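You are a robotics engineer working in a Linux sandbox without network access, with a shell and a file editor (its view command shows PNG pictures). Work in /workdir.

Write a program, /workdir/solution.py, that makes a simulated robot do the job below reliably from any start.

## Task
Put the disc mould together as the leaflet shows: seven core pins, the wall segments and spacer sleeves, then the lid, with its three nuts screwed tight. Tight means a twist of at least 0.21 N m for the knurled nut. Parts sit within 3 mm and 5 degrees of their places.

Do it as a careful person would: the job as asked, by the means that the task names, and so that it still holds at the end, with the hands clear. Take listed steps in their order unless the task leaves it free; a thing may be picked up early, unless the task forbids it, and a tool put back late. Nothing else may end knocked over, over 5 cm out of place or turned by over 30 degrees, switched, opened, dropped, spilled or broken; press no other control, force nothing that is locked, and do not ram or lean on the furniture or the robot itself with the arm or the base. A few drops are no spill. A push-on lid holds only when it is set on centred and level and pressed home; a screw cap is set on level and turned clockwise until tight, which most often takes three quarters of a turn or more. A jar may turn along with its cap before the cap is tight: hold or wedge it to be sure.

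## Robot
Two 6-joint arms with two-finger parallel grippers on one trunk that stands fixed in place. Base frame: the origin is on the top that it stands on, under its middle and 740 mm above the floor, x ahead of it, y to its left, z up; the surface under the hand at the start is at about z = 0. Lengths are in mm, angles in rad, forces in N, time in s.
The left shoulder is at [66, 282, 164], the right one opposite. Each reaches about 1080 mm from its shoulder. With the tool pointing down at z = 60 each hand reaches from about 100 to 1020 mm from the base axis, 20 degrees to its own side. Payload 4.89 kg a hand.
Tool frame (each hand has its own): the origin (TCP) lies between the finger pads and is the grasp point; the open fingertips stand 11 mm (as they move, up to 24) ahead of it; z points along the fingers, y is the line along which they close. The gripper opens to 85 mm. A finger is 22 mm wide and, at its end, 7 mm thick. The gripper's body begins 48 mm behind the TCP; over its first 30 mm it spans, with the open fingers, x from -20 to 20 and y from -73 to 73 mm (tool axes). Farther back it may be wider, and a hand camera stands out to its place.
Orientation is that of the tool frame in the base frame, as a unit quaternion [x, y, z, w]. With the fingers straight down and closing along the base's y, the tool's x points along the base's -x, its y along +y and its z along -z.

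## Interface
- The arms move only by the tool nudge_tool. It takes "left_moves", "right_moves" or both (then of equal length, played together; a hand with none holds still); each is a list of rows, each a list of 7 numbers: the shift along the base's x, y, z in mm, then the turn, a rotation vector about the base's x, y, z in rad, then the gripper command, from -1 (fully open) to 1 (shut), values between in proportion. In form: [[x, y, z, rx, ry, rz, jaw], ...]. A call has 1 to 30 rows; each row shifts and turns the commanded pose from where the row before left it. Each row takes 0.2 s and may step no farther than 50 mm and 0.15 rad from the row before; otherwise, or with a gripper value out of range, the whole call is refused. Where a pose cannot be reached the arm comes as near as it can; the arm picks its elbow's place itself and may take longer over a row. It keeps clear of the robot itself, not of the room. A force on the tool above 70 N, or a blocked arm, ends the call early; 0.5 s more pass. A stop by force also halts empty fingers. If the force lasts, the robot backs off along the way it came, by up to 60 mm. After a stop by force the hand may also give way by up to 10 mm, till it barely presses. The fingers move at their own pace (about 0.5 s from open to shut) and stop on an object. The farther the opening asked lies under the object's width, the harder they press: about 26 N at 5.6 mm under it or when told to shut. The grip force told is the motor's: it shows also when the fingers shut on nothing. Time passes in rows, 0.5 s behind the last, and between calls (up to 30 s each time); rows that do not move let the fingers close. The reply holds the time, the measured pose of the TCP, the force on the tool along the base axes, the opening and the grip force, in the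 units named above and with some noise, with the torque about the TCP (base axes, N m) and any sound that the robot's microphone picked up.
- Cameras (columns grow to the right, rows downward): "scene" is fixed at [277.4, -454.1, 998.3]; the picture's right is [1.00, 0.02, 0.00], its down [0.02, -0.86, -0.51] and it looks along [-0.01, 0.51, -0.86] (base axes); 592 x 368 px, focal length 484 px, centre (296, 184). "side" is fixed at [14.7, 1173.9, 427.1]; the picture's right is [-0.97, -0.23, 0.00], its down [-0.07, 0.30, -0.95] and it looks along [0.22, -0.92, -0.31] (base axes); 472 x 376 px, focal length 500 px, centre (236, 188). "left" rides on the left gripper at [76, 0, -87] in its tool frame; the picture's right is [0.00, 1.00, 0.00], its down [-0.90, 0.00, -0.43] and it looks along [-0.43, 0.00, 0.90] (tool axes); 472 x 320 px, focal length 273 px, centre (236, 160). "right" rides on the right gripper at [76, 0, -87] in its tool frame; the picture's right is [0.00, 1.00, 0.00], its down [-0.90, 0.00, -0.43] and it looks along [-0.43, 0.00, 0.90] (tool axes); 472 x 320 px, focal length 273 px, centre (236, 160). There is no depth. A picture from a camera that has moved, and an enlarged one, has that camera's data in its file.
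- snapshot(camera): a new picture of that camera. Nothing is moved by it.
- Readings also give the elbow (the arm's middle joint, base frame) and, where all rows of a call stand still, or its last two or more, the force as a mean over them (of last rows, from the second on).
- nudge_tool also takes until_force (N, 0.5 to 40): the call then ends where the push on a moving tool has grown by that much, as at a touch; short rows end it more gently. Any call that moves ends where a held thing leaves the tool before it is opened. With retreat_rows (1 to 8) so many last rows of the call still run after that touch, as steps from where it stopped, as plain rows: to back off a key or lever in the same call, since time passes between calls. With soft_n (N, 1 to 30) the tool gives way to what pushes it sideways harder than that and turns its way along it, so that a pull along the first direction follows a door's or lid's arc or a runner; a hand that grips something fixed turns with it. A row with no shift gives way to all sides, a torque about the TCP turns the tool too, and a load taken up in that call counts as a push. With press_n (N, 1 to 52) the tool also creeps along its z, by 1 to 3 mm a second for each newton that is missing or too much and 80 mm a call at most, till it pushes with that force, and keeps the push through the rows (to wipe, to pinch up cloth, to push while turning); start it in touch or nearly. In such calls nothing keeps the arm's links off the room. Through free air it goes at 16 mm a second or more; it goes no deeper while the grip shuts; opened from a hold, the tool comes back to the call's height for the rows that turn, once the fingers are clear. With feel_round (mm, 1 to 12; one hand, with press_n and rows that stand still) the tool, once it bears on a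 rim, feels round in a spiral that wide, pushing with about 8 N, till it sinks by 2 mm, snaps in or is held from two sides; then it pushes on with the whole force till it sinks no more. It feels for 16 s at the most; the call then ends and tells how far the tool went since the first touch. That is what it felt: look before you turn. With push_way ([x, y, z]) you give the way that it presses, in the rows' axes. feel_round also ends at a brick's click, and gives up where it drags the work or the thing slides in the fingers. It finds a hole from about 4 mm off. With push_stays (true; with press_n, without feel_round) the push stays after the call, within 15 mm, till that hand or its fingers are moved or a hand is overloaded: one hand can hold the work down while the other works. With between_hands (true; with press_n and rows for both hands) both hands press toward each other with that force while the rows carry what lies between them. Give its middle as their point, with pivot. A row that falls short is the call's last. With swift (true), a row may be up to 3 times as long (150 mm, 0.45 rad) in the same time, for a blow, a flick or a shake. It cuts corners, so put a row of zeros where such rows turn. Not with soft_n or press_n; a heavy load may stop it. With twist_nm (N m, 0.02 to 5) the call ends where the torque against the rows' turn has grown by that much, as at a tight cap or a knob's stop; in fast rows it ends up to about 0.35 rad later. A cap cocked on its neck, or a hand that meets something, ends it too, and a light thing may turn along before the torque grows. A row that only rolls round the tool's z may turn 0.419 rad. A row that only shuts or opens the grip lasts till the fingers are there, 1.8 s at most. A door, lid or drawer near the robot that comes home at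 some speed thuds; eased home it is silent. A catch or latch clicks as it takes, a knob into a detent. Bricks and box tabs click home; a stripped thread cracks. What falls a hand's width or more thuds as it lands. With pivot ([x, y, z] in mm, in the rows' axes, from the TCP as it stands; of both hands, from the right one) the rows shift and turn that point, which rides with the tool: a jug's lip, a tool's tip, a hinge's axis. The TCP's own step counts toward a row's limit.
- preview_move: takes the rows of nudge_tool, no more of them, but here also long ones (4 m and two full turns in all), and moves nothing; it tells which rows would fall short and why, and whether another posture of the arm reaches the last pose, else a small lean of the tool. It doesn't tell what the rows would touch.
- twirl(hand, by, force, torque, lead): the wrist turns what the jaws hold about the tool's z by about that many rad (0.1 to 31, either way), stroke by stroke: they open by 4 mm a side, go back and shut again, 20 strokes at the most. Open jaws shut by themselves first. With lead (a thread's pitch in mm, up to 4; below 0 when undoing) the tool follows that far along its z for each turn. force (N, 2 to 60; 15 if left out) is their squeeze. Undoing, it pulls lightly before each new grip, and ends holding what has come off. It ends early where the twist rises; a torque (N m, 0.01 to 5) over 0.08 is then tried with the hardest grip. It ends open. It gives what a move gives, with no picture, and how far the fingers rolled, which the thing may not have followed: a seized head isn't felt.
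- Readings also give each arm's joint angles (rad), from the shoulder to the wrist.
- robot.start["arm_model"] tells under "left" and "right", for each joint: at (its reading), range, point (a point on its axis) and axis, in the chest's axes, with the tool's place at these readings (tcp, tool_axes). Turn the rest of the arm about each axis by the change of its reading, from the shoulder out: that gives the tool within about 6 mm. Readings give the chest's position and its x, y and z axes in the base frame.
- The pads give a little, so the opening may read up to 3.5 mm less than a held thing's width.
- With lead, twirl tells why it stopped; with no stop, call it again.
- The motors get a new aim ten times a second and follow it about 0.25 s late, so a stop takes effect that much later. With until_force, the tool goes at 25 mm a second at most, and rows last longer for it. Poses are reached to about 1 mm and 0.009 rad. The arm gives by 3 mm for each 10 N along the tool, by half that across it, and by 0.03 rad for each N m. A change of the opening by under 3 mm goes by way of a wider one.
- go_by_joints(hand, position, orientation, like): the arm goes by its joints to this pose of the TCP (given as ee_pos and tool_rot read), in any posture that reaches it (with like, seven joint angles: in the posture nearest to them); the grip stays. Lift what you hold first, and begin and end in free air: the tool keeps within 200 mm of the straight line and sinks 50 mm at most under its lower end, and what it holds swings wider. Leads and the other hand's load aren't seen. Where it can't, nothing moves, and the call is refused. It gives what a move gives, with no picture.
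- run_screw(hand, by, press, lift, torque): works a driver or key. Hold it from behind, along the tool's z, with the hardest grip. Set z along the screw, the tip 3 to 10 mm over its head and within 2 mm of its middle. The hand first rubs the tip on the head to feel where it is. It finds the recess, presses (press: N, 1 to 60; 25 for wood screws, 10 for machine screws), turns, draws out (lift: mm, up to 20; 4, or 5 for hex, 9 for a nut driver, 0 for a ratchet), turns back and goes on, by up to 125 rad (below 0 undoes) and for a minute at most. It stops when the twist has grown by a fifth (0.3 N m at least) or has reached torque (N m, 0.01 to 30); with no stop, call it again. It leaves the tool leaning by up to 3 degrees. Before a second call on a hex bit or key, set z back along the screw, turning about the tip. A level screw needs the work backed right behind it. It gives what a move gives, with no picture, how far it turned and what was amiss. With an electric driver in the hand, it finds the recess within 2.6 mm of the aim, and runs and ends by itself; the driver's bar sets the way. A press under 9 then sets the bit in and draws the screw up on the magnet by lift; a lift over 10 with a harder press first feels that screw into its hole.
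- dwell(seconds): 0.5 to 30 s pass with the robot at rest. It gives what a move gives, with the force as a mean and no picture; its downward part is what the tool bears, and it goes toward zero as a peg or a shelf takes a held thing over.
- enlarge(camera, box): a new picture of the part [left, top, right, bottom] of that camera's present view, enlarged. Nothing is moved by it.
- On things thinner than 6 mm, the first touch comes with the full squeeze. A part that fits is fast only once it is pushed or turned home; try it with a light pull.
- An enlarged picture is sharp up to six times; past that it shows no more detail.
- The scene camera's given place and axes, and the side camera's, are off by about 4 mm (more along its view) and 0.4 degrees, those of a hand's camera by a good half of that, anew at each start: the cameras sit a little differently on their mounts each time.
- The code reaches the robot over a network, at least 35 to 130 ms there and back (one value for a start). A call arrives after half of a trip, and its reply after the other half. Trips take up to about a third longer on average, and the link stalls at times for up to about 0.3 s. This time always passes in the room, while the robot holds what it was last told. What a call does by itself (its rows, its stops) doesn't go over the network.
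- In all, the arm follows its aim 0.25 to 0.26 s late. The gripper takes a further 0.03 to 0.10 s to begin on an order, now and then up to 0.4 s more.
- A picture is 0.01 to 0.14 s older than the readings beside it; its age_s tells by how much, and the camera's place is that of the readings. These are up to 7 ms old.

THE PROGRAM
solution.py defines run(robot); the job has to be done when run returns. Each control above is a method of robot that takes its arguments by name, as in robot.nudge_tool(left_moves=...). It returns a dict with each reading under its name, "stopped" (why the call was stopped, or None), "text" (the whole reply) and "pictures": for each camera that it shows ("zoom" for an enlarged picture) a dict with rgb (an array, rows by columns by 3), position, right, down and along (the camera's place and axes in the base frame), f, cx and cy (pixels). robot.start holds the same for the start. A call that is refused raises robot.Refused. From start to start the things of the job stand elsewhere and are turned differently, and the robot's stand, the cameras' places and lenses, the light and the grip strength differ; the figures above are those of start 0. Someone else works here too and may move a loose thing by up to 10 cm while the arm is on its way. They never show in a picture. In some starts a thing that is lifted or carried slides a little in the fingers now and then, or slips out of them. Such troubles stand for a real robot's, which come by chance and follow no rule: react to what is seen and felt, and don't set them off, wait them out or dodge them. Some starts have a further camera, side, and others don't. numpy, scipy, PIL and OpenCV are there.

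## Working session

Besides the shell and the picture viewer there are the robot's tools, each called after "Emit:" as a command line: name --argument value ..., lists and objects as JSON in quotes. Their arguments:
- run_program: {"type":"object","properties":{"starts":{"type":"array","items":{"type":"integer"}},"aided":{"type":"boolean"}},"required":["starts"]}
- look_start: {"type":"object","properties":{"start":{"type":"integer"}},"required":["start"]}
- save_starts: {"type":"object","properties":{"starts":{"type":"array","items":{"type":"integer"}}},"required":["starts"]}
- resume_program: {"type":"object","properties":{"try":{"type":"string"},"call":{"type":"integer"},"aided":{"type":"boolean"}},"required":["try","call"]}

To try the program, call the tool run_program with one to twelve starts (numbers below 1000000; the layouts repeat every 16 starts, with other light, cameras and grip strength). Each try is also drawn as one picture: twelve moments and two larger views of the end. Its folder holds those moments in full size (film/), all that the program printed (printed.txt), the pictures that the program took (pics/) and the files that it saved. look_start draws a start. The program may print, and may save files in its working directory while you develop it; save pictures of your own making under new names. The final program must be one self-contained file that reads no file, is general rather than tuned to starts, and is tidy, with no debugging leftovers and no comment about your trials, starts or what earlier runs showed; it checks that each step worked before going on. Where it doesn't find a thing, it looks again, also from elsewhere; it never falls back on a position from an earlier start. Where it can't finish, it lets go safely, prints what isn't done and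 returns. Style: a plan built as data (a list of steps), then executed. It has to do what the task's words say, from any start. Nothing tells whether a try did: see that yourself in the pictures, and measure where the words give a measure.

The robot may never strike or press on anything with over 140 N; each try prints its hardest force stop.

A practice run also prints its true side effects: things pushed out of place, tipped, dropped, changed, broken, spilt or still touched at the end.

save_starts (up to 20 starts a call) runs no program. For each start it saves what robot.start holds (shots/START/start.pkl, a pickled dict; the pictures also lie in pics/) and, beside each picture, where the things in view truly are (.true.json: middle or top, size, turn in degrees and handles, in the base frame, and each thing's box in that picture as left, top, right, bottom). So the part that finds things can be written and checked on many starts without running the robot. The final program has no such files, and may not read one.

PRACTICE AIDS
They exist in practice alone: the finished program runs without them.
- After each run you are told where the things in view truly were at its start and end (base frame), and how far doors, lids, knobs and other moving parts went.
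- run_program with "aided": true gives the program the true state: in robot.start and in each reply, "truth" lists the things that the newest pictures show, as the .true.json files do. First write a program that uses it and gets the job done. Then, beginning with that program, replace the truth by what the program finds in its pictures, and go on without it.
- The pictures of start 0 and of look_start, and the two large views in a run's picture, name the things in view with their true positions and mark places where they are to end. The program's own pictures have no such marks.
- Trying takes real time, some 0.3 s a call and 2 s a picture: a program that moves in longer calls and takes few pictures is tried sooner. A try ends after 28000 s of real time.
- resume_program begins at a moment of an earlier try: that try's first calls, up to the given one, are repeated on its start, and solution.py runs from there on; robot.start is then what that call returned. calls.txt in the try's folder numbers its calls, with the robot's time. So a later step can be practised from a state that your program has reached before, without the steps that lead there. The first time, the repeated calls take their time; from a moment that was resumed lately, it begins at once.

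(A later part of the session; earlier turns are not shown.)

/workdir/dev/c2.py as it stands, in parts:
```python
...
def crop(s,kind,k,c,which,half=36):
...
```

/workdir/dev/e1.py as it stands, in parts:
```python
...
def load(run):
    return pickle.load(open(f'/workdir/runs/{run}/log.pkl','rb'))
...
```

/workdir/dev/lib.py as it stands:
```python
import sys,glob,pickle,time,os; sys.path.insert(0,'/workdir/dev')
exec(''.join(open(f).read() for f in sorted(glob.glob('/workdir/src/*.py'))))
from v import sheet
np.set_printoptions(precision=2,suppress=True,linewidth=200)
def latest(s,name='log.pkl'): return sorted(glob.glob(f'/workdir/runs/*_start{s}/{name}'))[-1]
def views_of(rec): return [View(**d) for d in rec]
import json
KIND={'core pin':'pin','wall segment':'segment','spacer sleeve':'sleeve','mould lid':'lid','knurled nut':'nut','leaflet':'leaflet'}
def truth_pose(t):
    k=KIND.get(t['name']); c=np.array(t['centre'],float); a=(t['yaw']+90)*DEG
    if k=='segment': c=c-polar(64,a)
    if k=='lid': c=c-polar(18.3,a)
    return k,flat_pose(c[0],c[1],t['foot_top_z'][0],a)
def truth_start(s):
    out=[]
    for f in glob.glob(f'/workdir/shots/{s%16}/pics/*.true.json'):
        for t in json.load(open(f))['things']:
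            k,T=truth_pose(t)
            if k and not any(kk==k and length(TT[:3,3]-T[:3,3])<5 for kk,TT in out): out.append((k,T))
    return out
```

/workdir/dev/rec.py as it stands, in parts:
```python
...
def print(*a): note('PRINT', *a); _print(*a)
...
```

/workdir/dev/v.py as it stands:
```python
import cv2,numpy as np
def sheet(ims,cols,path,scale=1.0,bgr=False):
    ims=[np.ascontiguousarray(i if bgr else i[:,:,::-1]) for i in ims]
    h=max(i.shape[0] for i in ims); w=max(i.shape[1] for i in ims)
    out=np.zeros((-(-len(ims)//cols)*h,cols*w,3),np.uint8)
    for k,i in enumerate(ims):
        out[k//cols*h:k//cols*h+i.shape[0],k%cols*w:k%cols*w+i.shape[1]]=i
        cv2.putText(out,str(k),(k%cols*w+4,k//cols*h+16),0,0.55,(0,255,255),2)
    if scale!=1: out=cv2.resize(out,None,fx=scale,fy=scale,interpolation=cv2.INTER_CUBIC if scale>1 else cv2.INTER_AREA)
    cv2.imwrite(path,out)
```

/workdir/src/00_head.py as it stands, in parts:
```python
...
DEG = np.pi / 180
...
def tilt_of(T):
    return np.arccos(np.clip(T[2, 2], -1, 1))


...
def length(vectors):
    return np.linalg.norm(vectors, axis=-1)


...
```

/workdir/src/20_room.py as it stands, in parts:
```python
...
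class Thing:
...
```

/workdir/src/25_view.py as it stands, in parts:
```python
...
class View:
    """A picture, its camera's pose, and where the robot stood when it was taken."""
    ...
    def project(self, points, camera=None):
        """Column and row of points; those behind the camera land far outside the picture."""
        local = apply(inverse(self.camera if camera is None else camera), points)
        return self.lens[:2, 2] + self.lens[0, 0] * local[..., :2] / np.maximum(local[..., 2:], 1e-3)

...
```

View /tmp/a.png

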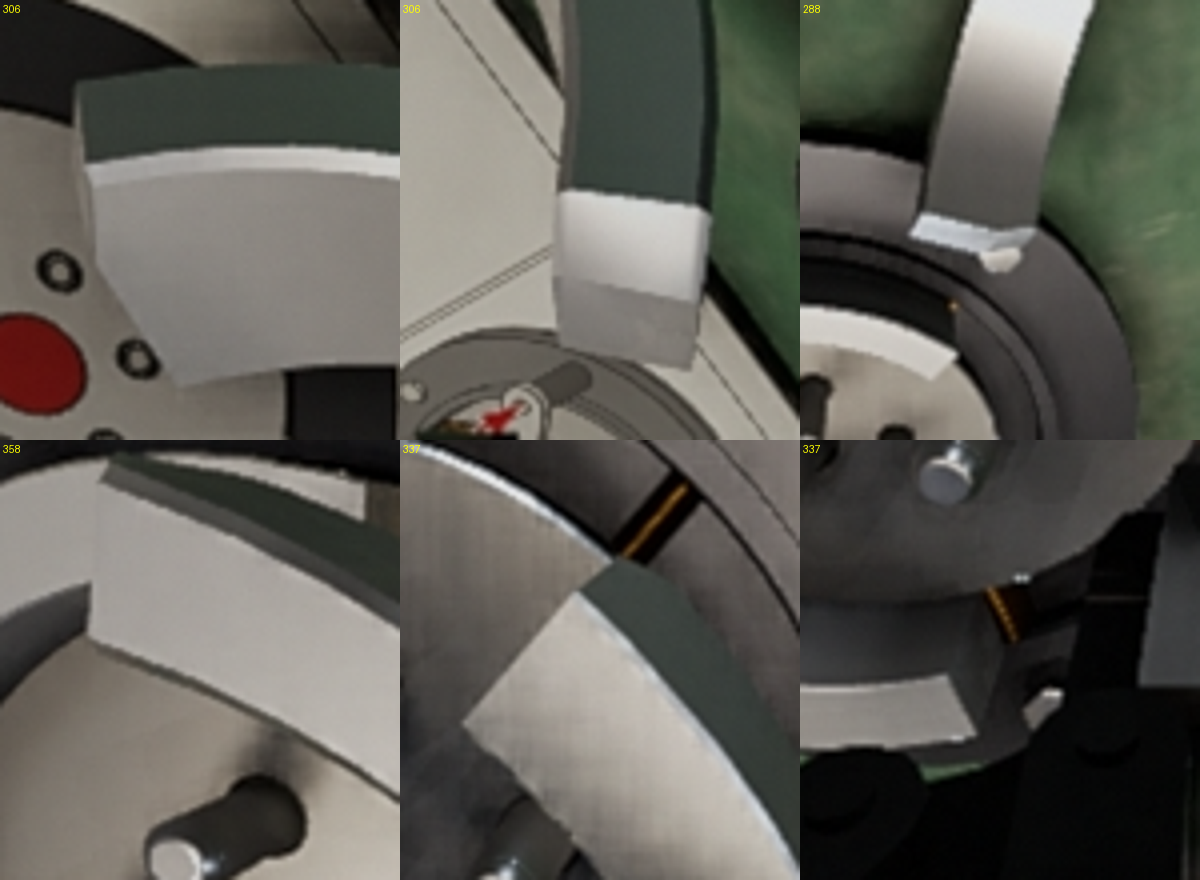

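```bash
cd /workdir; cat src/55_hunt.py src/60_grasp.py; ls dev; cat dev/rec.py dev/t_chaos3.py dev/build.sh
```

```text
# ---------------------------------------------------------------- finding a part that may lie any way

GUESSES = 500000


class HuntSize(NamedTuple):
    scope: float     # the radius that is searched
    coarse: float    # how far off a first guess may be
    distance: float  # from the camera
    support: float   # a find needs this much


def hunt_size(kind):
    return HuntSize(55.0, 1.5, 220.0, 0.45) if kind in SMALL_PARTS else HuntSize(160.0, 4.0, 380.0, 0.53)


@lru_cache(maxsize=None)
def outline(kind, count):
    """Some edge samples of a part about its middle, as columns, followed by the same a little farther
    along the edges; and for a large part the normals of the faces that meet there."""
    edges = facing_edges(kind, np.array([150.0, 0, 200])) if kind in SMALL_PARTS else EDGES[kind]
    places, directions, *normals = edges[np.arange(count) * len(edges) // count].swapaxes(0, 1)
    return np.float32(np.vstack([places, places + 0.2 * directions]) - MIDDLE[kind]).T, np.float32(normals)


class Hunt:
    """Looks for a part in several views: many guesses at its middle and axes climb toward the edges seen."""

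    def __init__(self, views, kind, room):
        self.views, self.kind, self.room = views, kind, room
        self.small = kind in SMALL_PARTS
        self.scope, self.coarse = hunt_size(kind)[:2]
        # A large part may have pushed loose things away as it fell.
        steady = [part for part in room.all(*BULK) if self.small or part.placed or part.kind == kind]
        self.parts, self.fixtures = Room(room.wall, steady), Room(room.wall, room.all("mould", "rack"))
        self.new_edges = [view.edges * (1 - (view.robot_mask | view.things_mask(room.all(kind))))[..., None]
                          for view in views]
        self.dice = np.random.default_rng(0)

    def match(self, view, edges, middles, axes, count):
        """How well each guess's outline lies along the edges in one view."""
        to_camera = np.float32(inverse(view.camera))
        middles, axes = np.float32(apply(to_camera, middles)), to_camera[:3, :3] @ np.float32(axes)
        if self.small:  # a round part always shows the camera the same side
            z = axes[..., 2] * -np.sign((axes[..., 2] * middles).sum(1, keepdims=True))
            y = unit(np.cross(middles, z))
            axes = np.stack([np.cross(y, z), y, z], -1)
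        points, normals = outline(self.kind, count)
        x, y, z = (axes[:, i] @ points + middles[:, i:i + 1] for i in range(3))
        f, cx, cy = np.float32(view.lens[[0, 0, 1], [0, 2, 2]])
        u, v = f * x / np.maximum(z, 1) + cx, f * y / np.maximum(z, 1) + cy
        xx, xy, yy = np.moveaxis(cv2.remap(edges, u[:, :count], v[:, :count], cv2.INTER_LINEAR), -1, 0)
        du, dv = u[:, count:] - u[:, :count], v[:, count:] - v[:, :count]
        stretch = np.sqrt(du * du + dv * dv + 1e-12)
        aligned = ((yy - xx) * (du * du - dv * dv) - 4 * xy * du * dv) / stretch
        eye = -np.einsum("ij,ijk->ik", unit(middles), axes)
        shown = self.small or np.maximum(eye @ normals[0].T, eye @ normals[1].T) > 0.05
        return ((0.85 * aligned + 0.15 * (xx + yy) * stretch) * shown).sum(1) / ((stretch * shown).sum(1) + 1e-6)

    def score(self, middles, axes, blur, count):
        total = np.zeros(len(middles))
        for view, edges in zip(self.views, self.new_edges):
            scale = view.lens[0, 0] / length(middles.mean(0) - view.camera[:3, 3])
            edges = cv2.GaussianBlur(edges, (0, 0), max(blur * scale, 0.6))
            for batch in (slice(i, i + 4000) for i in range(0, len(middles), 4000)):
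                total[batch] += self.match(view, edges, middles[batch], axes[batch], count)
        return total / len(self.views)

    def possible(self, middles, axes, slack):
        """Which guesses are clear of known things and rest on something.
        A small part may stand on a stud or in a hole, or lean in one."""
        bulk = BULK[self.kind]
        points = (bulk[:, :3] - MIDDLE[self.kind]) @ axes.swapaxes(1, 2) + middles[:, None]
        spheres = np.dstack([points, np.broadcast_to(bulk[:, 3], points.shape[:2])])
        to_parts, to_fixtures = (np.sort(room.gaps(spheres, 35)) for room in (self.parts, self.fixtures))
        clear = (to_fixtures[:, 1] > -slack) | (np.abs(axes[:, 2, 2]) > 0.8) & self.small
        rests = np.minimum(to_parts[:, 0], to_fixtures[:, 0]) < slack + (20 if self.kind == "lid" else 3)
        return (to_parts[:, 0] > -slack) & clear & rests

    def lowest(self, axes):
        """The height of the middle where the part rests on the bench."""
        if self.small:
            return middle_height(self.kind, np.arccos(np.clip(axes[:, 2, 2], -1, 1)))
        return -(np.float32(axes[:, 2]) @ outline(self.kind, 60)[0]).min(1) + LID_THICK * (self.kind == "lid")

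    def scatter(self, point):
        """First guesses. A small part mostly stands or lies; a large one is about level, or a segment on its back."""
        share, bearing, heading, spin, radius, height = self.dice.random((6, GUESSES))
        level, lying, anyhow = 30 * DEG * share ** 2, np.pi / 2, np.arccos(share)
        tilts = {"lid": [level], "segment": [level, lying, anyhow]}.get(self.kind, [0, lying, lying, anyhow])
        tilt = np.choose(self.dice.integers(len(tilts), size=GUESSES), tilts)
        spin = np.where(tilt == lying, 0.25 * self.dice.normal(size=GUESSES) ** 3, 2 * np.pi * spin)
        axes = turn(np.outer(2 * np.pi * heading, UP)) @ turn(np.outer(tilt, (0, 1, 0))) @ turn(np.outer(spin, UP))
        middles = point * (1, 1, 0) + polar(self.scope * np.sqrt(radius), 2 * np.pi * bearing, 20)
        borne = self.room.to_things(middles, SOLIDS[self.kind][1]) < 0.8 * SOLIDS[self.kind][1]
        middles[:, 2] = self.lowest(axes) + borne * np.maximum(95 * height - 25, 0)
        if self.kind == "lid":
            knobs = (middles + (KNOB_TOP - MIDDLE["lid"][2]) * axes[..., 2]).reshape(1000, -1, 3)
            red = sum(sample(np.float32(view.colours["red"]), view.project(knobs)) for view in self.views).ravel()
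            likeliest = np.argsort(-red)[:GUESSES // 100]
            return middles[likeliest], axes[likeliest]
        return middles, axes

    def climb(self, middles, axes, step):
        """Move each guess to the best of some poses about a step from it; give them with their scores."""
        shape = (len(middles), min(30000 // len(middles), 200), 6)
        moves = self.dice.normal(size=shape) * self.dice.choice([0, 0.4, 1, 2.5], shape) * step
        moves[:, 0] = 0
        middles, axes = (np.repeat(guesses, shape[1], 0) for guesses in (middles, axes))
        shifts, turns = np.hsplit(moves.reshape(-1, 6), 2)
        middles, axes = middles + shifts, turn(turns * 2 / SOLIDS[self.kind][1]) @ axes
        middles[:, 2] = np.maximum(middles[:, 2], self.lowest(axes))
        scores = self.score(middles, axes, 0.6 * step, 80)
        best = scores.reshape(shape[:2]).argmax(1) + shape[1] * np.arange(shape[0])
        return middles[best], axes[best], scores[best]

    def thin_out(self, middles, axes, scores, slack, apart, count):
        """The best possible guesses, no two of them alike."""
        order = np.argsort(-scores)[:12000]
        order = order[self.possible(middles[order], axes[order], slack)]
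        marks = np.c_[middles / apart, axes[..., 2 if self.small else 0] * 20 / apart][order]
        order = order[np.sort(np.unique(np.round(marks), axis=0, return_index=True)[1])[:count]]
        return middles[order], axes[order], scores[order]

    def polish(self, T):
        """Fit a guess closely; give the pose and its support."""
        def fit_around(T, frame, spread, ranges):
            def moved(change):
                return frame @ changed(change) @ inverse(frame) @ T

            fit = EdgeFit(self.kind, self.views, self.room,
                          lambda view, change: inverse(view.camera) @ moved(change), spread)
            fit.search(ranges).refine(np.array([1, 0.7, 0.7, 0.55]) * self.coarse)
            return moved(fit.change), fit.support

        tips = span(5 * DEG * self.small, 2.5 * DEG)
        T, support = fit_around(T, T @ pose(MIDDLE[self.kind]), (20, 20, 40, 0.2, 0.2, 0.2 * (not self.small)),
                                (span(2, 1), span(2, 1), span(6, 1), tips, tips, 0))
        T = settled(self.kind, T, self.room)
        middle = apply(T, MIDDLE[self.kind])
        if self.small and abs(middle[2] - middle_height(self.kind, tilt_of(T)) - self.room.floor_under(middle)) < 1:
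            # It rests on a level surface: fit it there, so that its shadow cannot draw it down.
            return fit_around(T, pose(middle), (5, 5, 0, 0, 0, 0.2),
                              (span(4, 1), span(4, 1), 0, 0, 0, span(4 * DEG, 2 * DEG)))
        return T, support

    def best(self, point):
        """The likeliest pose near a point, and how well the views bear it out."""
        middles, axes = self.scatter(point)
        scores = self.score(middles, axes, self.coarse, 28 if self.small else 44)
        middles, axes, scores = self.thin_out(middles, axes, scores, 3 + 2 * self.coarse, 3, 1500)
        for step, count in zip(np.geomspace(1.5 * self.coarse, 0.4, 10), np.geomspace(1000, 8, 10)):
            if len(middles):
                climbed = self.climb(middles, axes, step)
                middles, axes, scores = self.thin_out(*climbed, 3 + step, 25 / count ** 0.25, round(count))
        found = [(None, 0.0)]
        for (middle, frame, score), flip in product(zip(middles, axes, scores), (0, np.pi)[:1 + (self.kind == "nut")]):
            T, support = self.polish(pose(middle, frame @ turn((flip, 0, 0))) @ pose(-MIDDLE[self.kind]))
            if self.possible(apply(T, [MIDDLE[self.kind]]), T[None, :3, :3], 3)[0]:
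                found.append((T, (support + score) / 2))
        return max(found, key=lambda option: option[1])


# ---------------------------------------------------------------- choosing grasps

PAD_HALF = 11.0
STANDOFF = 80.0      # the hand looks at a part from this far back
LIFT = 25.0          # a part is lifted straight up by at least this much before it is carried off
LEAST_GAP = 1.0
ENOUGH_GAP = 8.0
RELEASE_SLACK = 4.5
SLACKS = ((9, 0), (RELEASE_SLACK, 0.3), (2, 3))  # between an open finger and the part, each with a cost
FINGER_LEVEL = {"pin": 33.0, "segment": 18.0, "sleeve": 18.0, "lid": 17.0, "nut": 4.0}
# For a part that leans or lies: where along its axis it may be pinched, and how far under the axis
# the fingertips may reach, each with a cost.
PINCH_STATIONS = {"pin": (36, 27, 18, 48, 6), "sleeve": (24, 18, 12, 35, 1), "nut": (11, 17.5)}
PINCH_DEPTHS = {"pin": ((9, 0), (4.4, 1)), "sleeve": ((7.5, 0),), "nut": ((11, 0),)}
LEANS = np.array([0, -15, 15, -30, 30, -45, 45, -60]) * DEG
PARKS = [(155 * DEG, 400), (155 * DEG, 620), (105 * DEG, 400), (50 * DEG, 400)]


@dataclass
class Hold:
    """Where the pads take a part: over which point, at which yaw of the tool, down to which level."""
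    point: np.ndarray
    yaw: float
    level: float
    width: float
    cost: float = 0.0
    frame: np.ndarray = field(default_factory=pose)

    def tool(self, lean):
        axes = tool_down(self.yaw, lean)
        pad = np.r_[self.point[:2], self.level + PAD_HALF * (np.cos(lean) + abs(np.sin(lean)))]
        return self.frame @ pose(pad - (finger_reach(self.width) - PAD_HALF) * axes[:, 2], axes)


@dataclass
class Grasp:
    arm: Arm
    park: tuple
    in_hand: np.ndarray
    width: float
    opening: float
    cost: float

    def tool(self, part_pose):
        return part_pose @ inverse(self.in_hand)


def backed_off(T, distance):
    return shifted(T, -distance * T[:3, 2])


def park_pose(arm, park):
    bearing, radius = park
    return arm.kinematics.tool([-arm.kinematics.side * bearing, radius, 380, 0, 0, 0])


def ease_cost(gap):
    """Nothing for a roomy fit, more for a tight one, endless for none."""
    return np.inf if gap < 0 else 3 * max(0.0, 1 - gap / ENOUGH_GAP) ** 2


def stands_straight(part):
    return part.kind in SMALL_PARTS and tilt_of(part.pose) < DEG


def holds(part):
    """The ways to take a part."""
    kind, T = part.kind, part.pose
    level, width = FINGER_LEVEL[kind], GRIP_WIDTH[kind]
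    if kind == "segment" and part.fallen:
        return [Hold(polar(np.mean(WALL_R), angle), angle + way, 8, width, 2 * abs(angle), T @ flip)
                for angle in np.array([-14, 14, -32, 32, -48, 48]) * DEG for way in (-np.pi / 2, np.pi / 2)
                for flip in (np.eye(4), overturn(kind))]
    if kind == "segment":
        return [Hold(polar(np.mean(WALL_R), angle), angle + way, level, width, 3 * abs(angle), T)
                for angle in np.array([-14, 14, -19, 19, -26, 26]) * DEG for way in (-np.pi / 2, np.pi / 2)]
    if kind == "lid" or stands_straight(part):
        return [Hold(np.zeros(3), yaw, level, width, frame=T) for yaw in around(24)]
    if tilt_of(T) > 179 * DEG:
        return [Hold(T[:3, 3] + polar(aside, yaw), yaw, part.middle[2] - NUT_HEIGHT / 2 + 1.5, width)
                for yaw in yaw_of(T) + around(12) for aside in (-3.5, 3.5)]
    yaws = heading_of(T) + around(2)
    sideways = [Hold(point, yaw, max(point[2] - depth, 1.5), width, cost + (length(point - part.middle) > 10))
                for point in apply(T, np.outer(PINCH_STATIONS[kind], UP))
                for yaw in yaws for depth, cost in PINCH_DEPTHS[kind]]
    endwise = [Hold(part.middle + polar(aside, yaw), yaw, max(part.middle[2] - 5, 1.5), 2 * MIDDLE[kind][2], 1.0)
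               for yaw in yaws + np.pi / 2 for aside in (0, -7.5, 7.5)]
    return sideways + endwise * bool(abs(T[2, 2]) < 0.1)


def pose_cost(arm, park, room, T, opening, rise, part=None):
    """How awkward it is to work at T: to come and go along the fingers, and to rise from there with the part."""
    cost, other_at = 0.0, park_pose(arm.other, park)
    for there, around_it in (*((backed_off(T, back), room) for back in (0, 25, STANDOFF)),
                             (shifted(T, UP * rise), room.without(part))):
        hand = apply_to_spheres(there, hand_spheres(opening))
        gap = min(arm.room_gap(there, opening, around_it) - LEAST_GAP, arm.robot_gap(there, hand, other_at) / 3)
        cost = max(cost, ease_cost(gap))
        if cost == np.inf:
            break
    return cost + 0.1 * abs(arm.kinematics.stance(T)[5])


def hover_height(goal):
    """How far over its goal a part is brought before it is lowered."""
    return STUD_TOP + 14 - goal[2, 3]


def release_opening(width):
    return round(width + 2 * RELEASE_SLACK)


def variants(kind, goal):
    """The poses of a part that all fill the same place."""
    return [goal @ flat_pose(0, 0, 0, yaw) for yaw in around({"segment": 1, "lid": 3}.get(kind, 24))]


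def within_wrist(in_hand, goals):
    """Those goals at which the fingers point down, close about level, and keep the camera off the bench."""
    tools = np.reshape(goals, (-1, 4, 4)) @ inverse(in_hand)
    return [goal for goal, T in zip(goals, tools) if T[2, 2] < -0.4 and abs(T[2, 1]) < 0.3 and T[2, 0] > -0.78]


def best_goal(grasp, room, goals):
    """The handiest of the goals for a part in this grasp, as (cost, goal)."""
    opening = release_opening(grasp.width)
    options = [(pose_cost(grasp.arm, grasp.park, room, grasp.tool(goal), opening, hover_height(goal)), goal)
               for goal in within_wrist(grasp.in_hand, goals)]
    return min([(np.inf, None)] + options, key=lambda option: option[0])


def plan_grasps(arms, active, room, part, goals):
    """The grasps of a part that can also set it down at one of the goals, the handiest first."""
    others = room.without(part)
    for park in PARKS:
        found = []
        for lean, arm in product(LEANS, arms):
            least_cost = (4 if lean < 0 else 6) * abs(lean) * (0.2 if part.fallen else 1)
            if sum(grasp.cost < least_cost + 3 * part.fallen for grasp in found) >= 4:
                break
            setting = None
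            for hold in holds(part):
                tool = hold.tool(lean)
                in_hand = inverse(tool) @ part.pose
                if setting == np.inf and stands_straight(part) or not within_wrist(in_hand, goals):
                    continue
                openings = [(round(hold.width + 2 * slack), cost) for slack, cost in SLACKS]
                taking, opening = min((pose_cost(arm, park, room, tool, opening, LIFT, part) + cost, opening)
                                      for opening, cost in openings)
                grasp = Grasp(arm, park, in_hand, hold.width, opening,
                              least_cost + hold.cost + taking + 0.8 * (arm is not active))
                if taking < np.inf and (setting is None or not stands_straight(part)):
                    setting, _ = best_goal(grasp, others, goals)
                if taking < np.inf and setting < np.inf:
                    found.append(replace(grasp, cost=grasp.cost + setting))
        yield from sorted(found, key=lambda grasp: grasp.cost)


def free_spot(arm, room):
    """A roomy point on the bench at a handy distance from an arm."""
    points = grid(np.arange(280, room.wall - 150, 20), np.arange(-700, 701, 20), [20])
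    roomy = np.minimum(room.to_things(points, horizon=150), from_edge(room.bench, points) - 100)
    handy = -0.3 * np.abs(length(points - arm.kinematics.foot) - 500) - 0.02 * np.abs(points[:, 1])
    return points[np.argmax(roomy + handy)] * (1, 1, 0)


def can_stand_up(arms, room, part, standing):
    """Whether a lying part can be taken in a way that turns it upright."""
    tools = [(hold.tool(lean), round(hold.width + 18)) for hold, lean in product(holds(part), LEANS)]
    return any(pose_cost(arm, PARKS[0], room, T, opening, LIFT) < np.inf
               for T, opening in tools if within_wrist(inverse(T) @ part.pose, standing) for arm in arms)


def resting_places(arms, room, kind):
    """Sets of goals on the free bench: first where the part stands, then where it lies ready to be stood up."""
    spots = [free_spot(arm, room) for arm in arms]
    for spot in spots:
        standing = [lying_pose(kind, spot + UP * MIDDLE[kind][2], heading, tilt)
                    for heading in around(12) for tilt in ((0, np.pi) if kind in TWO_ENDED else (0,))]
        yield standing
    for spot in spots if kind in SMALL_PARTS else ():
        lying = [lying_pose(kind, spot + UP * GRIP_WIDTH[kind] / 2, heading, np.pi / 2) for heading in around(12)]
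        yield [T @ flat_pose(0, 0, 0, spin) for T in lying if can_stand_up(arms, room, Thing(kind, T), standing)
               for spin in around(12)]
a.png
a1.py
a2.py
a3.py
a4.py
a5.py
b.png
b1.py
b2.py
b3.py
b4.py
b5.py
b6.py
build.sh
c.png
c1.py
c2.py
calib.pkl
cases.pkl
corr0.npy
d1.py
d2.py
d3.py
d4.py
d5.py
d6.py
d7.py
d8.py
d9.py
e1.py
e2.py
e3.py
e4.py
e5.py
e6.py
e7.py
ed.py
f1.py
f2.py
f3.py
fake.py
fitbase.py
g.py
g1.py
g2.py
g3.py
g4.py
g5.py
h1.py
h2.py
h3.py
h4.py
lib.py
rec.py
rect.py
s1.py
sc0.png
sc1.png
sc2.png
sc3.png
sheet.py
t_chaos.py
t_chaos2.py
t_chaos3.py
t_nut.py
t_self.py
t_short.py
t_survey.py
v.py
world0.pkl
world1.pkl
world10.pkl
world11.pkl
world12.pkl
world14.pkl
world15.pkl
world2.pkl
world3.pkl
world5.pkl
world7.pkl
world9.pkl
x2.py
x_lib.py
x_twist.py


# ---- dev recorder
import pickle, builtins, traceback
REC = []
TRUTH = {}
LOG = open('log.txt', 'w')
NOW = [0.0]
def note(*a):
    LOG.write(f'{NOW[0]:6.1f} {NCALL[0]:4d} ' + ' '.join(str(np.round(x, 2)) if isinstance(x, (np.ndarray, float)) else str(x) for x in a) + '\n'); LOG.flush()
NCALL = [0]; LASTF = [0]
class Spy:
    def __init__(self, robot):
        self._r = robot; self.start = robot.start; self.Refused = robot.Refused
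    def __getattr__(self, name):
        f = getattr(self._r, name)
        def call(**k):
            NCALL[0] += 1
            r = f(**k)
            if 'time' in r: NOW[0] = r['time']
            if 'left_finger_force' in r: LASTF[0] = max(r['left_finger_force'], r['right_finger_force'])
            if 'truth' in r: TRUTH['now'] = r['truth']
            if name == 'twirl': note('twirl', k.get('torque'), r['fingers rolled'], r.get('strokes'), np.array(r[k['hand'] + '_ee_pos']), r[k['hand'] + '_wrist_torque'])
            if 'feel_round' in k: note('FEEL', np.array(r[[x for x in k if 'moves' in x][0][:-6] + '_ee_pos']), np.array(r[[x for x in k if 'moves' in x][0][:-6] + '_contact_force']), r['text'][:420].replace('\n', ' | '))
            if r.get('heard'): note('HEARD', r['heard'])
            if r.get('stopped') and 'as much as was asked' not in r['stopped']: note('STOP', name, r['stopped'][:150])
            return r
        return call
_view = Arm.view
def _spy_view(self, *a, **k):
    v = _view(self, *a, **k)
    import inspect
    REC.append(dict(view={k: getattr(v, k) for k in ('picture', 'camera', 'tool', 'opening', 'robot')}, arm=self.name, fn=[f.function for f in inspect.stack()[1:4]], t=NOW[0], call=NCALL[0], truth=TRUTH.pop('now', None),
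                    held=self.held and self.held.kind, in_hand=self.in_hand, fix=self.camera_fix, ee=self.pose, wall=self.room.wall,
                    things=[(t.kind, t.pose.copy(), t.placed) for t in self.room.things]))
    return v
Arm.view = _spy_view
_print = print
def print(*a): note('PRINT', *a); _print(*a)
def wrap_fn(owner, name, show):
    f = getattr(owner, name) if owner else globals()[name]
    def g(*a, **k):
        r = f(*a, **k); show(r, *a, **k); return r
    setattr(owner, name, g) if owner else globals().__setitem__(name, g)
def six(T): return np.r_[T[:3, 3], Rotation.from_matrix(T[:3, :3]).as_rotvec() / DEG]
def show_fit(r, view, kind, T, room, frame, spread, ranges):
    import inspect
    REC[-1].setdefault('fits', []).append(dict(kind=kind, T=T, found=r[0], support=r[1], frame=frame, spread=spread))
    if kind != 'mould': note('fit', f'#{len(REC)-1}', inspect.stack()[2].function, kind, r[0][:3, 3], 'change', six(inverse(frame) @ r[0] @ inverse(T) @ frame), 'support', r[1], nearest_truth(kind, Thing(kind, r[0]).middle, 1) or '')
wrap_fn(None, 'fit_pose', show_fit)
wrap_fn(None, 'fit_camera', lambda r, *a: note('camera', six(r[0]), 'mould', six(r[1]), r[2]))
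wrap_fn(Arm, 'creep', lambda r, a, goal, *k: note('creep', a.name, 'touch' if r else 'free', 'at', a.tool[:3, 3], 'pose-aim', a.pose[:3, 3] - a.aim[:3, 3], 'F', a.force))
wrap_fn(Arm, 'set_opening', lambda r, a, w: note('grip', w, a.width, LASTF[0]))
wrap_fn(Job, 'identify', lambda r, j, v, *k: note('identify', len(v), 'missing', j.missing(), [(t.kind[:2], *np.round(t.middle).astype(int).tolist()) for t in j.room.things if not t.placed and (t.kind != 'pin' or tilt_of(t.pose) > .1)]))
wrap_fn(Job, 'pick', lambda r, j, p, g: note('picked', p.kind, j.active.name, 'lean', float(np.arcsin(-j.active.aim[2, 0]) / DEG), 'cost', float(j.grasp.cost), 'w', j.grasp.width) if r else note('no pick', p.kind, p.middle))
NAME = {'pin': 'core pin', 'segment': 'wall segment', 'sleeve': 'spacer sleeve', 'lid': 'mould lid', 'nut': 'knurled nut'}
def nearest_truth(kind, point, back=3):
    ts = [t for r in REC[-back:] for t in r['truth'] or [] if t['name'] == NAME[kind]]
    t = min(ts, key=lambda t: length(np.array(t['centre']) - point), default=None)
    return t and f"truth {t['centre']} t{t['tilt']}"
def show_free(r, hunt, point):
    kind, views = hunt.kind, hunt.views
    REC[-1]['free'] = dict(kind=kind, point=point, n=len(views), found=r[0], support=r[1])
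    note('HUNT', f'#{len(REC)-1}', kind, len(views), 'at', point, 'support', r[1], *(() if r[0] is None else (Thing(kind, r[0]).middle, 'tilt', tilt_of(r[0]) / DEG)), nearest_truth(kind, point))
wrap_fn(Hunt, 'best', show_free)
wrap_fn(Job, 'spots', lambda r, j, v, kind, near, scope: note('LEADS', f'#{len(REC)-1}', kind, len(v), 'near', near, [p.round().tolist() for p in r]))
wrap_fn(Job, 'let_go', lambda r, j, a: note('let go', j.room.things[-1].kind, j.room.things[-1].middle, 'tilt', tilt_of(j.room.things[-1].pose) / DEG, 'lean', float(np.arcsin(-a.aim[2, 0]) / DEG)))
_lower = Job.lower
def _spy_lower(j, arm, goal):
    r = _lower(j, arm, goal); note('lower', r, 'off', six(inverse(goal) @ arm.tool @ arm.in_hand)); return r
Job.lower = _spy_lower
_carry = carry_out
def carry_out(job, step):
    note('==', step.aim); r = _carry(job, step); pickle.dump(REC, open('log.pkl', 'wb')); return r
_run = run
def run(robot):
    np.set_printoptions(precision=2, suppress=True, linewidth=200)
    try: _run(Spy(robot))
    except Exception: note(traceback.format_exc()); print(traceback.format_exc()[-400:])
    finally: pickle.dump(REC, open('log.pkl', 'wb'))


# ---- dev: deliberate drops over the mould
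import random
DROPS = []
_travel2 = Arm.travel
def _drop_travel(arm, goal):
    import inspect
    if not (arm.held and arm.held.kind in DROPS and [f.function for f in inspect.stack()[1:3]] == ['carry_over', 'insert']):
        return _travel2(arm, goal)
    DROPS.remove(arm.held.kind)
    poses = [T for leg in arm.find_way(goal) for run in eased(leg) for T in run]
    mould = arm.room.all('mould')[0].pose[:3, 3]
    reach = {'segment': 150, 'lid': 200}.get(arm.held.kind, 125)
    inside = [i for i, T in enumerate(poses) if length((Thing(arm.held.kind, T @ arm.in_hand).middle - mould)[:2]) < reach]
    stop = random.choice(inside or [len(poses) - 1])
    for i in range(0, stop + 1, 25): arm.send(poses[i:min(i + 25, stop + 1)])
    part, arm.held = arm.held, None
    part.pose = shifted(part.pose, (arm.pose[:3, 3] - part.middle) * (1, 1, 0))
    note('DROP', part.kind, arm.pose[:3, 3] - mould, 'to go', length(arm.pose[:3, 3] - goal[:3, 3]))
    arm.opening = release_opening(arm.grip_width); arm.send([arm.aim]); arm.send([shifted(arm.aim, UP * 10 * i) for i in (1, 2, 3, 3)])
    arm.view(); REC[-1]['dropped'] = part.kind
    raise Lost(part, 'was dropped on purpose')
Arm.travel = _drop_travel
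CHOSEN = []
def choose(job):
    seed = int(abs(job.robot.start['right_contact_force'][0] * 1e3 + job.room.wall * 77)); random.seed(seed)
    CHOSEN.extend((k, random.randrange(STOCK[k])) for k in ('pin', 'segment', 'sleeve', 'lid', 'nut'))
    CHOSEN.append(random.choice([('pin', 6), ('segment', 2), ('sleeve', 2)]))
    note('CHOSEN', CHOSEN)
def maybe(job, kind, slot):
    if (kind, slot) in CHOSEN: CHOSEN.remove((kind, slot)); DROPS.append(kind)
    job.fit_part(kind, slot)
PLAN = PLAN[:2] + [Step('choose', choose)] + [Step(s.aim, maybe, s.arguments, 5) if s.action is Job.fit_part else s for s in PLAN[2:]]
#!/bin/bash
# dev/build.sh            -> final solution.py
# dev/build.sh x.py ...   -> src + the given dev files
cd /workdir; cat src/*.py "$@" > solution.py; python -m py_compile solution.py
```

```bash
cd /workdir; sed -n 420,620p solution.py
```

```text
@dataclass
class Room:
    wall: float
    things: list = field(default_factory=list)
    bench: np.ndarray = None

    def without(self, *things):
        return Room(self.wall, [thing for thing in self.things if thing not in things], self.bench)

    def forget(self, *things):
        self.things[:] = self.without(*things).things

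    def all(self, *kinds):
        return [thing for thing in self.things if thing.kind in kinds]

    def loose(self, *kinds):
        return [thing for thing in self.all(*kinds) if not thing.placed]

    def to_things(self, points, horizon=120.0):
        gap = np.full(points.shape[:-1], float(horizon))
        for thing in self.things:
            near = length(points - thing.pose[:3, 3]) < SOLIDS[thing.kind][1] + horizon
            if near.any():
                gap[near] = np.minimum(gap[near], thing.distance(points[near]))
        return gap

    def floor_under(self, point):
        """The height of the first surface straight under a point."""
        heights = np.arange(0, point[2], 0.1)
        return heights[self.to_things(point * (1, 1, 0) + np.outer(heights, UP), 1) < 0].max(initial=0)

    def gaps(self, spheres, horizon=120.0):
        """The free space around each sphere: to the things, the bench and the wall behind it."""
        points, radii = spheres[..., :3], spheres[..., 3]
        return np.min([self.to_things(points, horizon), points[..., 2], self.wall - points[..., 0]], axis=0) - radii


# ---------------------------------------------------------------- pictures

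FAINT_EDGE = 0.05
BENCH_COLOUR = np.float32([88, 112, 86])
BALL = 1.06 * unit(np.delete(grid(*[(-1.0, 0.0, 1.0)] * 3), 13, axis=0))


def camera_pose(picture):
    axes = np.array([picture["right"], picture["down"], picture["along"]], float).T
    return pose(picture["position"], Rotation.from_matrix(axes).as_matrix())


@dataclass(eq=False)
class View:
    """A picture, its camera's pose, and where the robot stood when it was taken."""
    picture: dict
    camera: np.ndarray
    tool: np.ndarray = None
    opening: float = FULL_OPENING
    robot: list = ()

    @property
    def size(self):
        return np.array(self.picture["rgb"].shape[1::-1])

    @cached_property
    def lens(self):
        f, cx, cy = (self.picture[key] for key in ("f", "cx", "cy"))
        return np.array([[f, 0, cx - 0.5], [0, f, cy - 0.5], [0, 0, 1]])

    def project(self, points, camera=None):
        """Column and row of points; those behind the camera land far outside the picture."""
        local = apply(inverse(self.camera if camera is None else camera), points)
        return self.lens[:2, 2] + self.lens[0, 0] * local[..., :2] / np.maximum(local[..., 2:], 1e-3)

    def on_level(self, pixels, height):
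        """Where the rays through these pixels meet a level plane."""
        offset = (pixels - self.lens[:2, 2]) / self.lens[0, 0]
        rays = np.concatenate([offset, np.ones_like(offset[..., :1])], -1) @ self.camera[:3, :3].T
        return self.camera[:3, 3] + rays * (height - self.camera[2, 3]) / np.minimum(rays[..., 2:], -1e-6)

    def box_around(self, points):
        """A box of the picture's own proportions that holds the points, for enlarging."""
        pixels = np.clip(self.project(points), 0, self.size)
        low, high = pixels.min(0), pixels.max(0)
        extent = np.round(self.size * np.clip(((high - low + 6) / self.size).max(), 1 / 6, 1))
        corner = np.round(np.clip((low + high - extent) / 2, 0, self.size - extent))
        return [int(value) for value in np.r_[corner, corner + extent]]

    def shows(self, points, margin=2):
        pixels = self.project(points)
        return ((pixels > margin) & (pixels < self.size - 1 - margin)).all(-1)

    def cover(self, mask, spheres):
        """Mark the convex hull of these spheres in a mask."""
        points = (spheres[:, None, :3] + spheres[:, None, 3:] * BALL).reshape(-1, 3)
        points = points[apply(inverse(self.camera), points)[:, 2] > 10]
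        if len(points) > 2:
            cv2.fillConvexPoly(mask, cv2.convexHull(np.clip(self.project(points), -3e4, 3e4).astype(np.int32)), 1)

    @cached_property
    def robot_mask(self):
        """The pixels that the robot itself may fill."""
        mask = np.zeros(self.size[::-1], np.uint8)
        hand = hand_spheres(round(self.opening))
        for side in (-1, 1):
            finger = hand[(side * hand[:, 1] > 0) & (hand[:, 2] > -60)]
            for piece in (finger[finger[:, 3] < 6], finger[finger[:, 3] > 2]):
                self.cover(mask, apply_to_spheres(self.tool, piece + (0, 0, 0, 1)))
        for start, end, radius in self.robot:
            self.cover(mask, spheres_at(np.linspace(start, end, 8), radius + 3))
        return mask

    def things_mask(self, things):
        """The pixels that these things may fill."""
        mask = np.zeros(self.size[::-1], np.uint8)
        for thing in things:
            points, spacing = filling(thing.kind)
            points = apply(thing.pose, points)
            points = points[self.shows(points, 0)]
            if len(points):
                spots = np.zeros_like(mask)
                spots[tuple(np.round(self.project(points)).astype(int).T[::-1])] = 1
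                spread = int(spacing * self.picture["f"] / length(points - self.camera[:3, 3]).min()) + 1
                mask |= cv2.dilate(spots, cv2.getStructuringElement(cv2.MORPH_ELLIPSE, (2 * spread + 1,) * 2))
        return mask

    @cached_property
    def gradients(self):
        """The colour gradient at each pixel, as a tensor (xx, xy, yy). Green against grey counts extra,
        since a shiny part mirrors the bench's brightness."""
        shade = np.log(np.float32(self.picture["rgb"]) + 25)
        tint = cv2.GaussianBlur(shade @ np.float32([-1.5, 3, -1.5]), (0, 0), 1.5)
        dy, dx = np.gradient(np.dstack([cv2.GaussianBlur(shade, (0, 0), 0.9), tint]), axis=(0, 1))
        return np.dstack([(dx * dx).sum(-1), (dx * dy).sum(-1), (dy * dy).sum(-1)])

    @cached_property
    def edges(self):
        """The gradient tensor with all clear edges made equally strong."""
        return self.gradients / (self.gradients[..., :1] + self.gradients[..., 2:] + FAINT_EDGE ** 2)

    @cached_property
    def colours(self):
        """For each colour class, how well each pixel fits it, from 0 to 1."""
        rgb = np.float32(self.picture["rgb"])
        tint = greenness(rgb)
        greenest = rgb[tint >= min(0.6 * np.percentile(tint, 95), tint.max())]
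        gain = BENCH_COLOUR / np.maximum(np.median(greenest, axis=0), 1)
        rgb *= gain + (gain[1] - gain) * ramp(rgb.min(-1, keepdims=True), 200, 250)
        red, green, blue = np.moveaxis(rgb, -1, 0)
        total, light = rgb.sum(-1) + 30, rgb.max(-1)
        bench = ramp(greenness(rgb), 0.012, 0.04)
        warm = ramp((red - blue) / total, 0.05, 0.1) * ramp((red - green) / total, -0.04, -0.015)
        crimson = ramp((red - 1.5 * green) / total, 0.0, 0.08)
        nearby = np.float32(cv2.medianBlur(np.uint8(np.minimum(light, 255)), 45))
        classes = {"bench": bench * (1 - warm), "warm": warm * (1 - crimson), "red": crimson,
                   "pale": (1 - bench) * (1 - warm) * ramp(light, 75, 110),
                   "dark": ramp(light / (nearby + 1), 0.8, 0.55)}
        return {**classes, **{"not " + name: 1 - fit for name, fit in classes.items()}}


def surroundings(kind, T, margin=12):
    """Points that enclose a part with a margin."""
    spheres = apply_to_spheres(T, BULK[kind])
    return (spheres[:, None, :3] + (spheres[:, None, 3:] + margin) * BALL).reshape(-1, 3)


def ramp(value, zero, one):
    return np.clip((value - zero) / (one - zero), 0, 1)


@lru_cache(maxsize=None)
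def filling(kind):
    """Points that fill the skin of a solid, and their spacing."""
    solid, extent = SOLIDS[kind]
    spacing = max(3.0, extent / 40)
    marks = np.arange(-extent, extent, spacing)
    points = grid(marks, marks, marks[marks >= 0])
    return points[np.abs(solid(points)) < 0.6 * spacing], spacing


def greenness(rgb):
    red, green, blue = np.moveaxis(cv2.GaussianBlur(np.float32(rgb), (0, 0), 0.6), -1, 0)
    return (green - np.maximum(red, blue)) / (red + green + blue + 30)


def find_wall(picture):
    """The wall stands where the green bench top ends."""
    view = View(picture, camera_pose(picture))
    green = greenness(picture["rgb"])
    mask = cv2.erode((green > 0.4 * np.percentile(green, 90)).astype(np.uint8), np.ones((3, 3)))
    _, labels, stats, _ = cv2.connectedComponentsWithStats(mask)
    bench = labels == 1 + stats[1:, cv2.CC_STAT_AREA].argmax()
    return np.percentile(view.on_level(np.argwhere(bench)[:, ::-1], 0)[:, 0], 99.7)


# ---------------------------------------------------------------- moving an arm

ROW_SHIFT, ROW_TURN, ROWS_A_CALL = 46.0, 0.138, 30
TRAVEL_GAP = 25.0
BODY_GAP = 7.0                                  # more than the fingers need
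OWN_GAP, OTHER_GAP, TRUNK_GAP = 18.0, 22.0, 4.0  # nearer than this the robot refuses to go
```

```bash
cd /workdir/dev; cat > i1.py <<'E'
from lib import *
from PIL import Image, ImageDraw
kind=sys.argv[1]
ims=[]
for f in sorted(glob.glob('/workdir/runs/0[12]*_start*/log.pkl')):
    if not any(k in f for k in ('015_','020_')): continue
    R=pickle.load(open(f,'rb'))
    for i,r in enumerate(R):
        for ft in r.get('fits',[]):
            if ft['kind']==kind and tilt_of(ft['T'])>60*DEG and ft['support']>0.45 and 'measure' in r['fn']:
                v=View(**r['view']); c=v.project(Thing(kind,ft['found']).middle)
                s=v.picture['f']/length(v.camera[:3,3]-ft['found'][:3,3])*36
                im=Image.fromarray(np.uint8(v.picture['rgb'])).crop((int(c[0]-s),int(c[1]-s),int(c[0]+s),int(c[1]+s))).resize((340,340),Image.BICUBIC)
                a=np.array(im).astype(float); a=255*(a/255)**(0.55 if kind=='sleeve' else 0.9)
                im=Image.fromarray(np.uint8(a)); ImageDraw.Draw(im).text((3,3),f[14:26]+f' {i}',fill=(255,255,0)); ims.append(im)
print(len(ims))
ims=ims[:12]
S=Image.new('RGB',(340*4,340*((len(ims)+3)//4)))
for k,im in enumerate(ims): S.paste(im,(340*(k%4),340*(k//4)))
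S.save(f'/tmp/{kind}.png')
E
OMP_NUM_THREADS=1 python i1.py sleeve & OMP_NUM_THREADS=1 python i1.py pin; wait
```

```text
14
19
```

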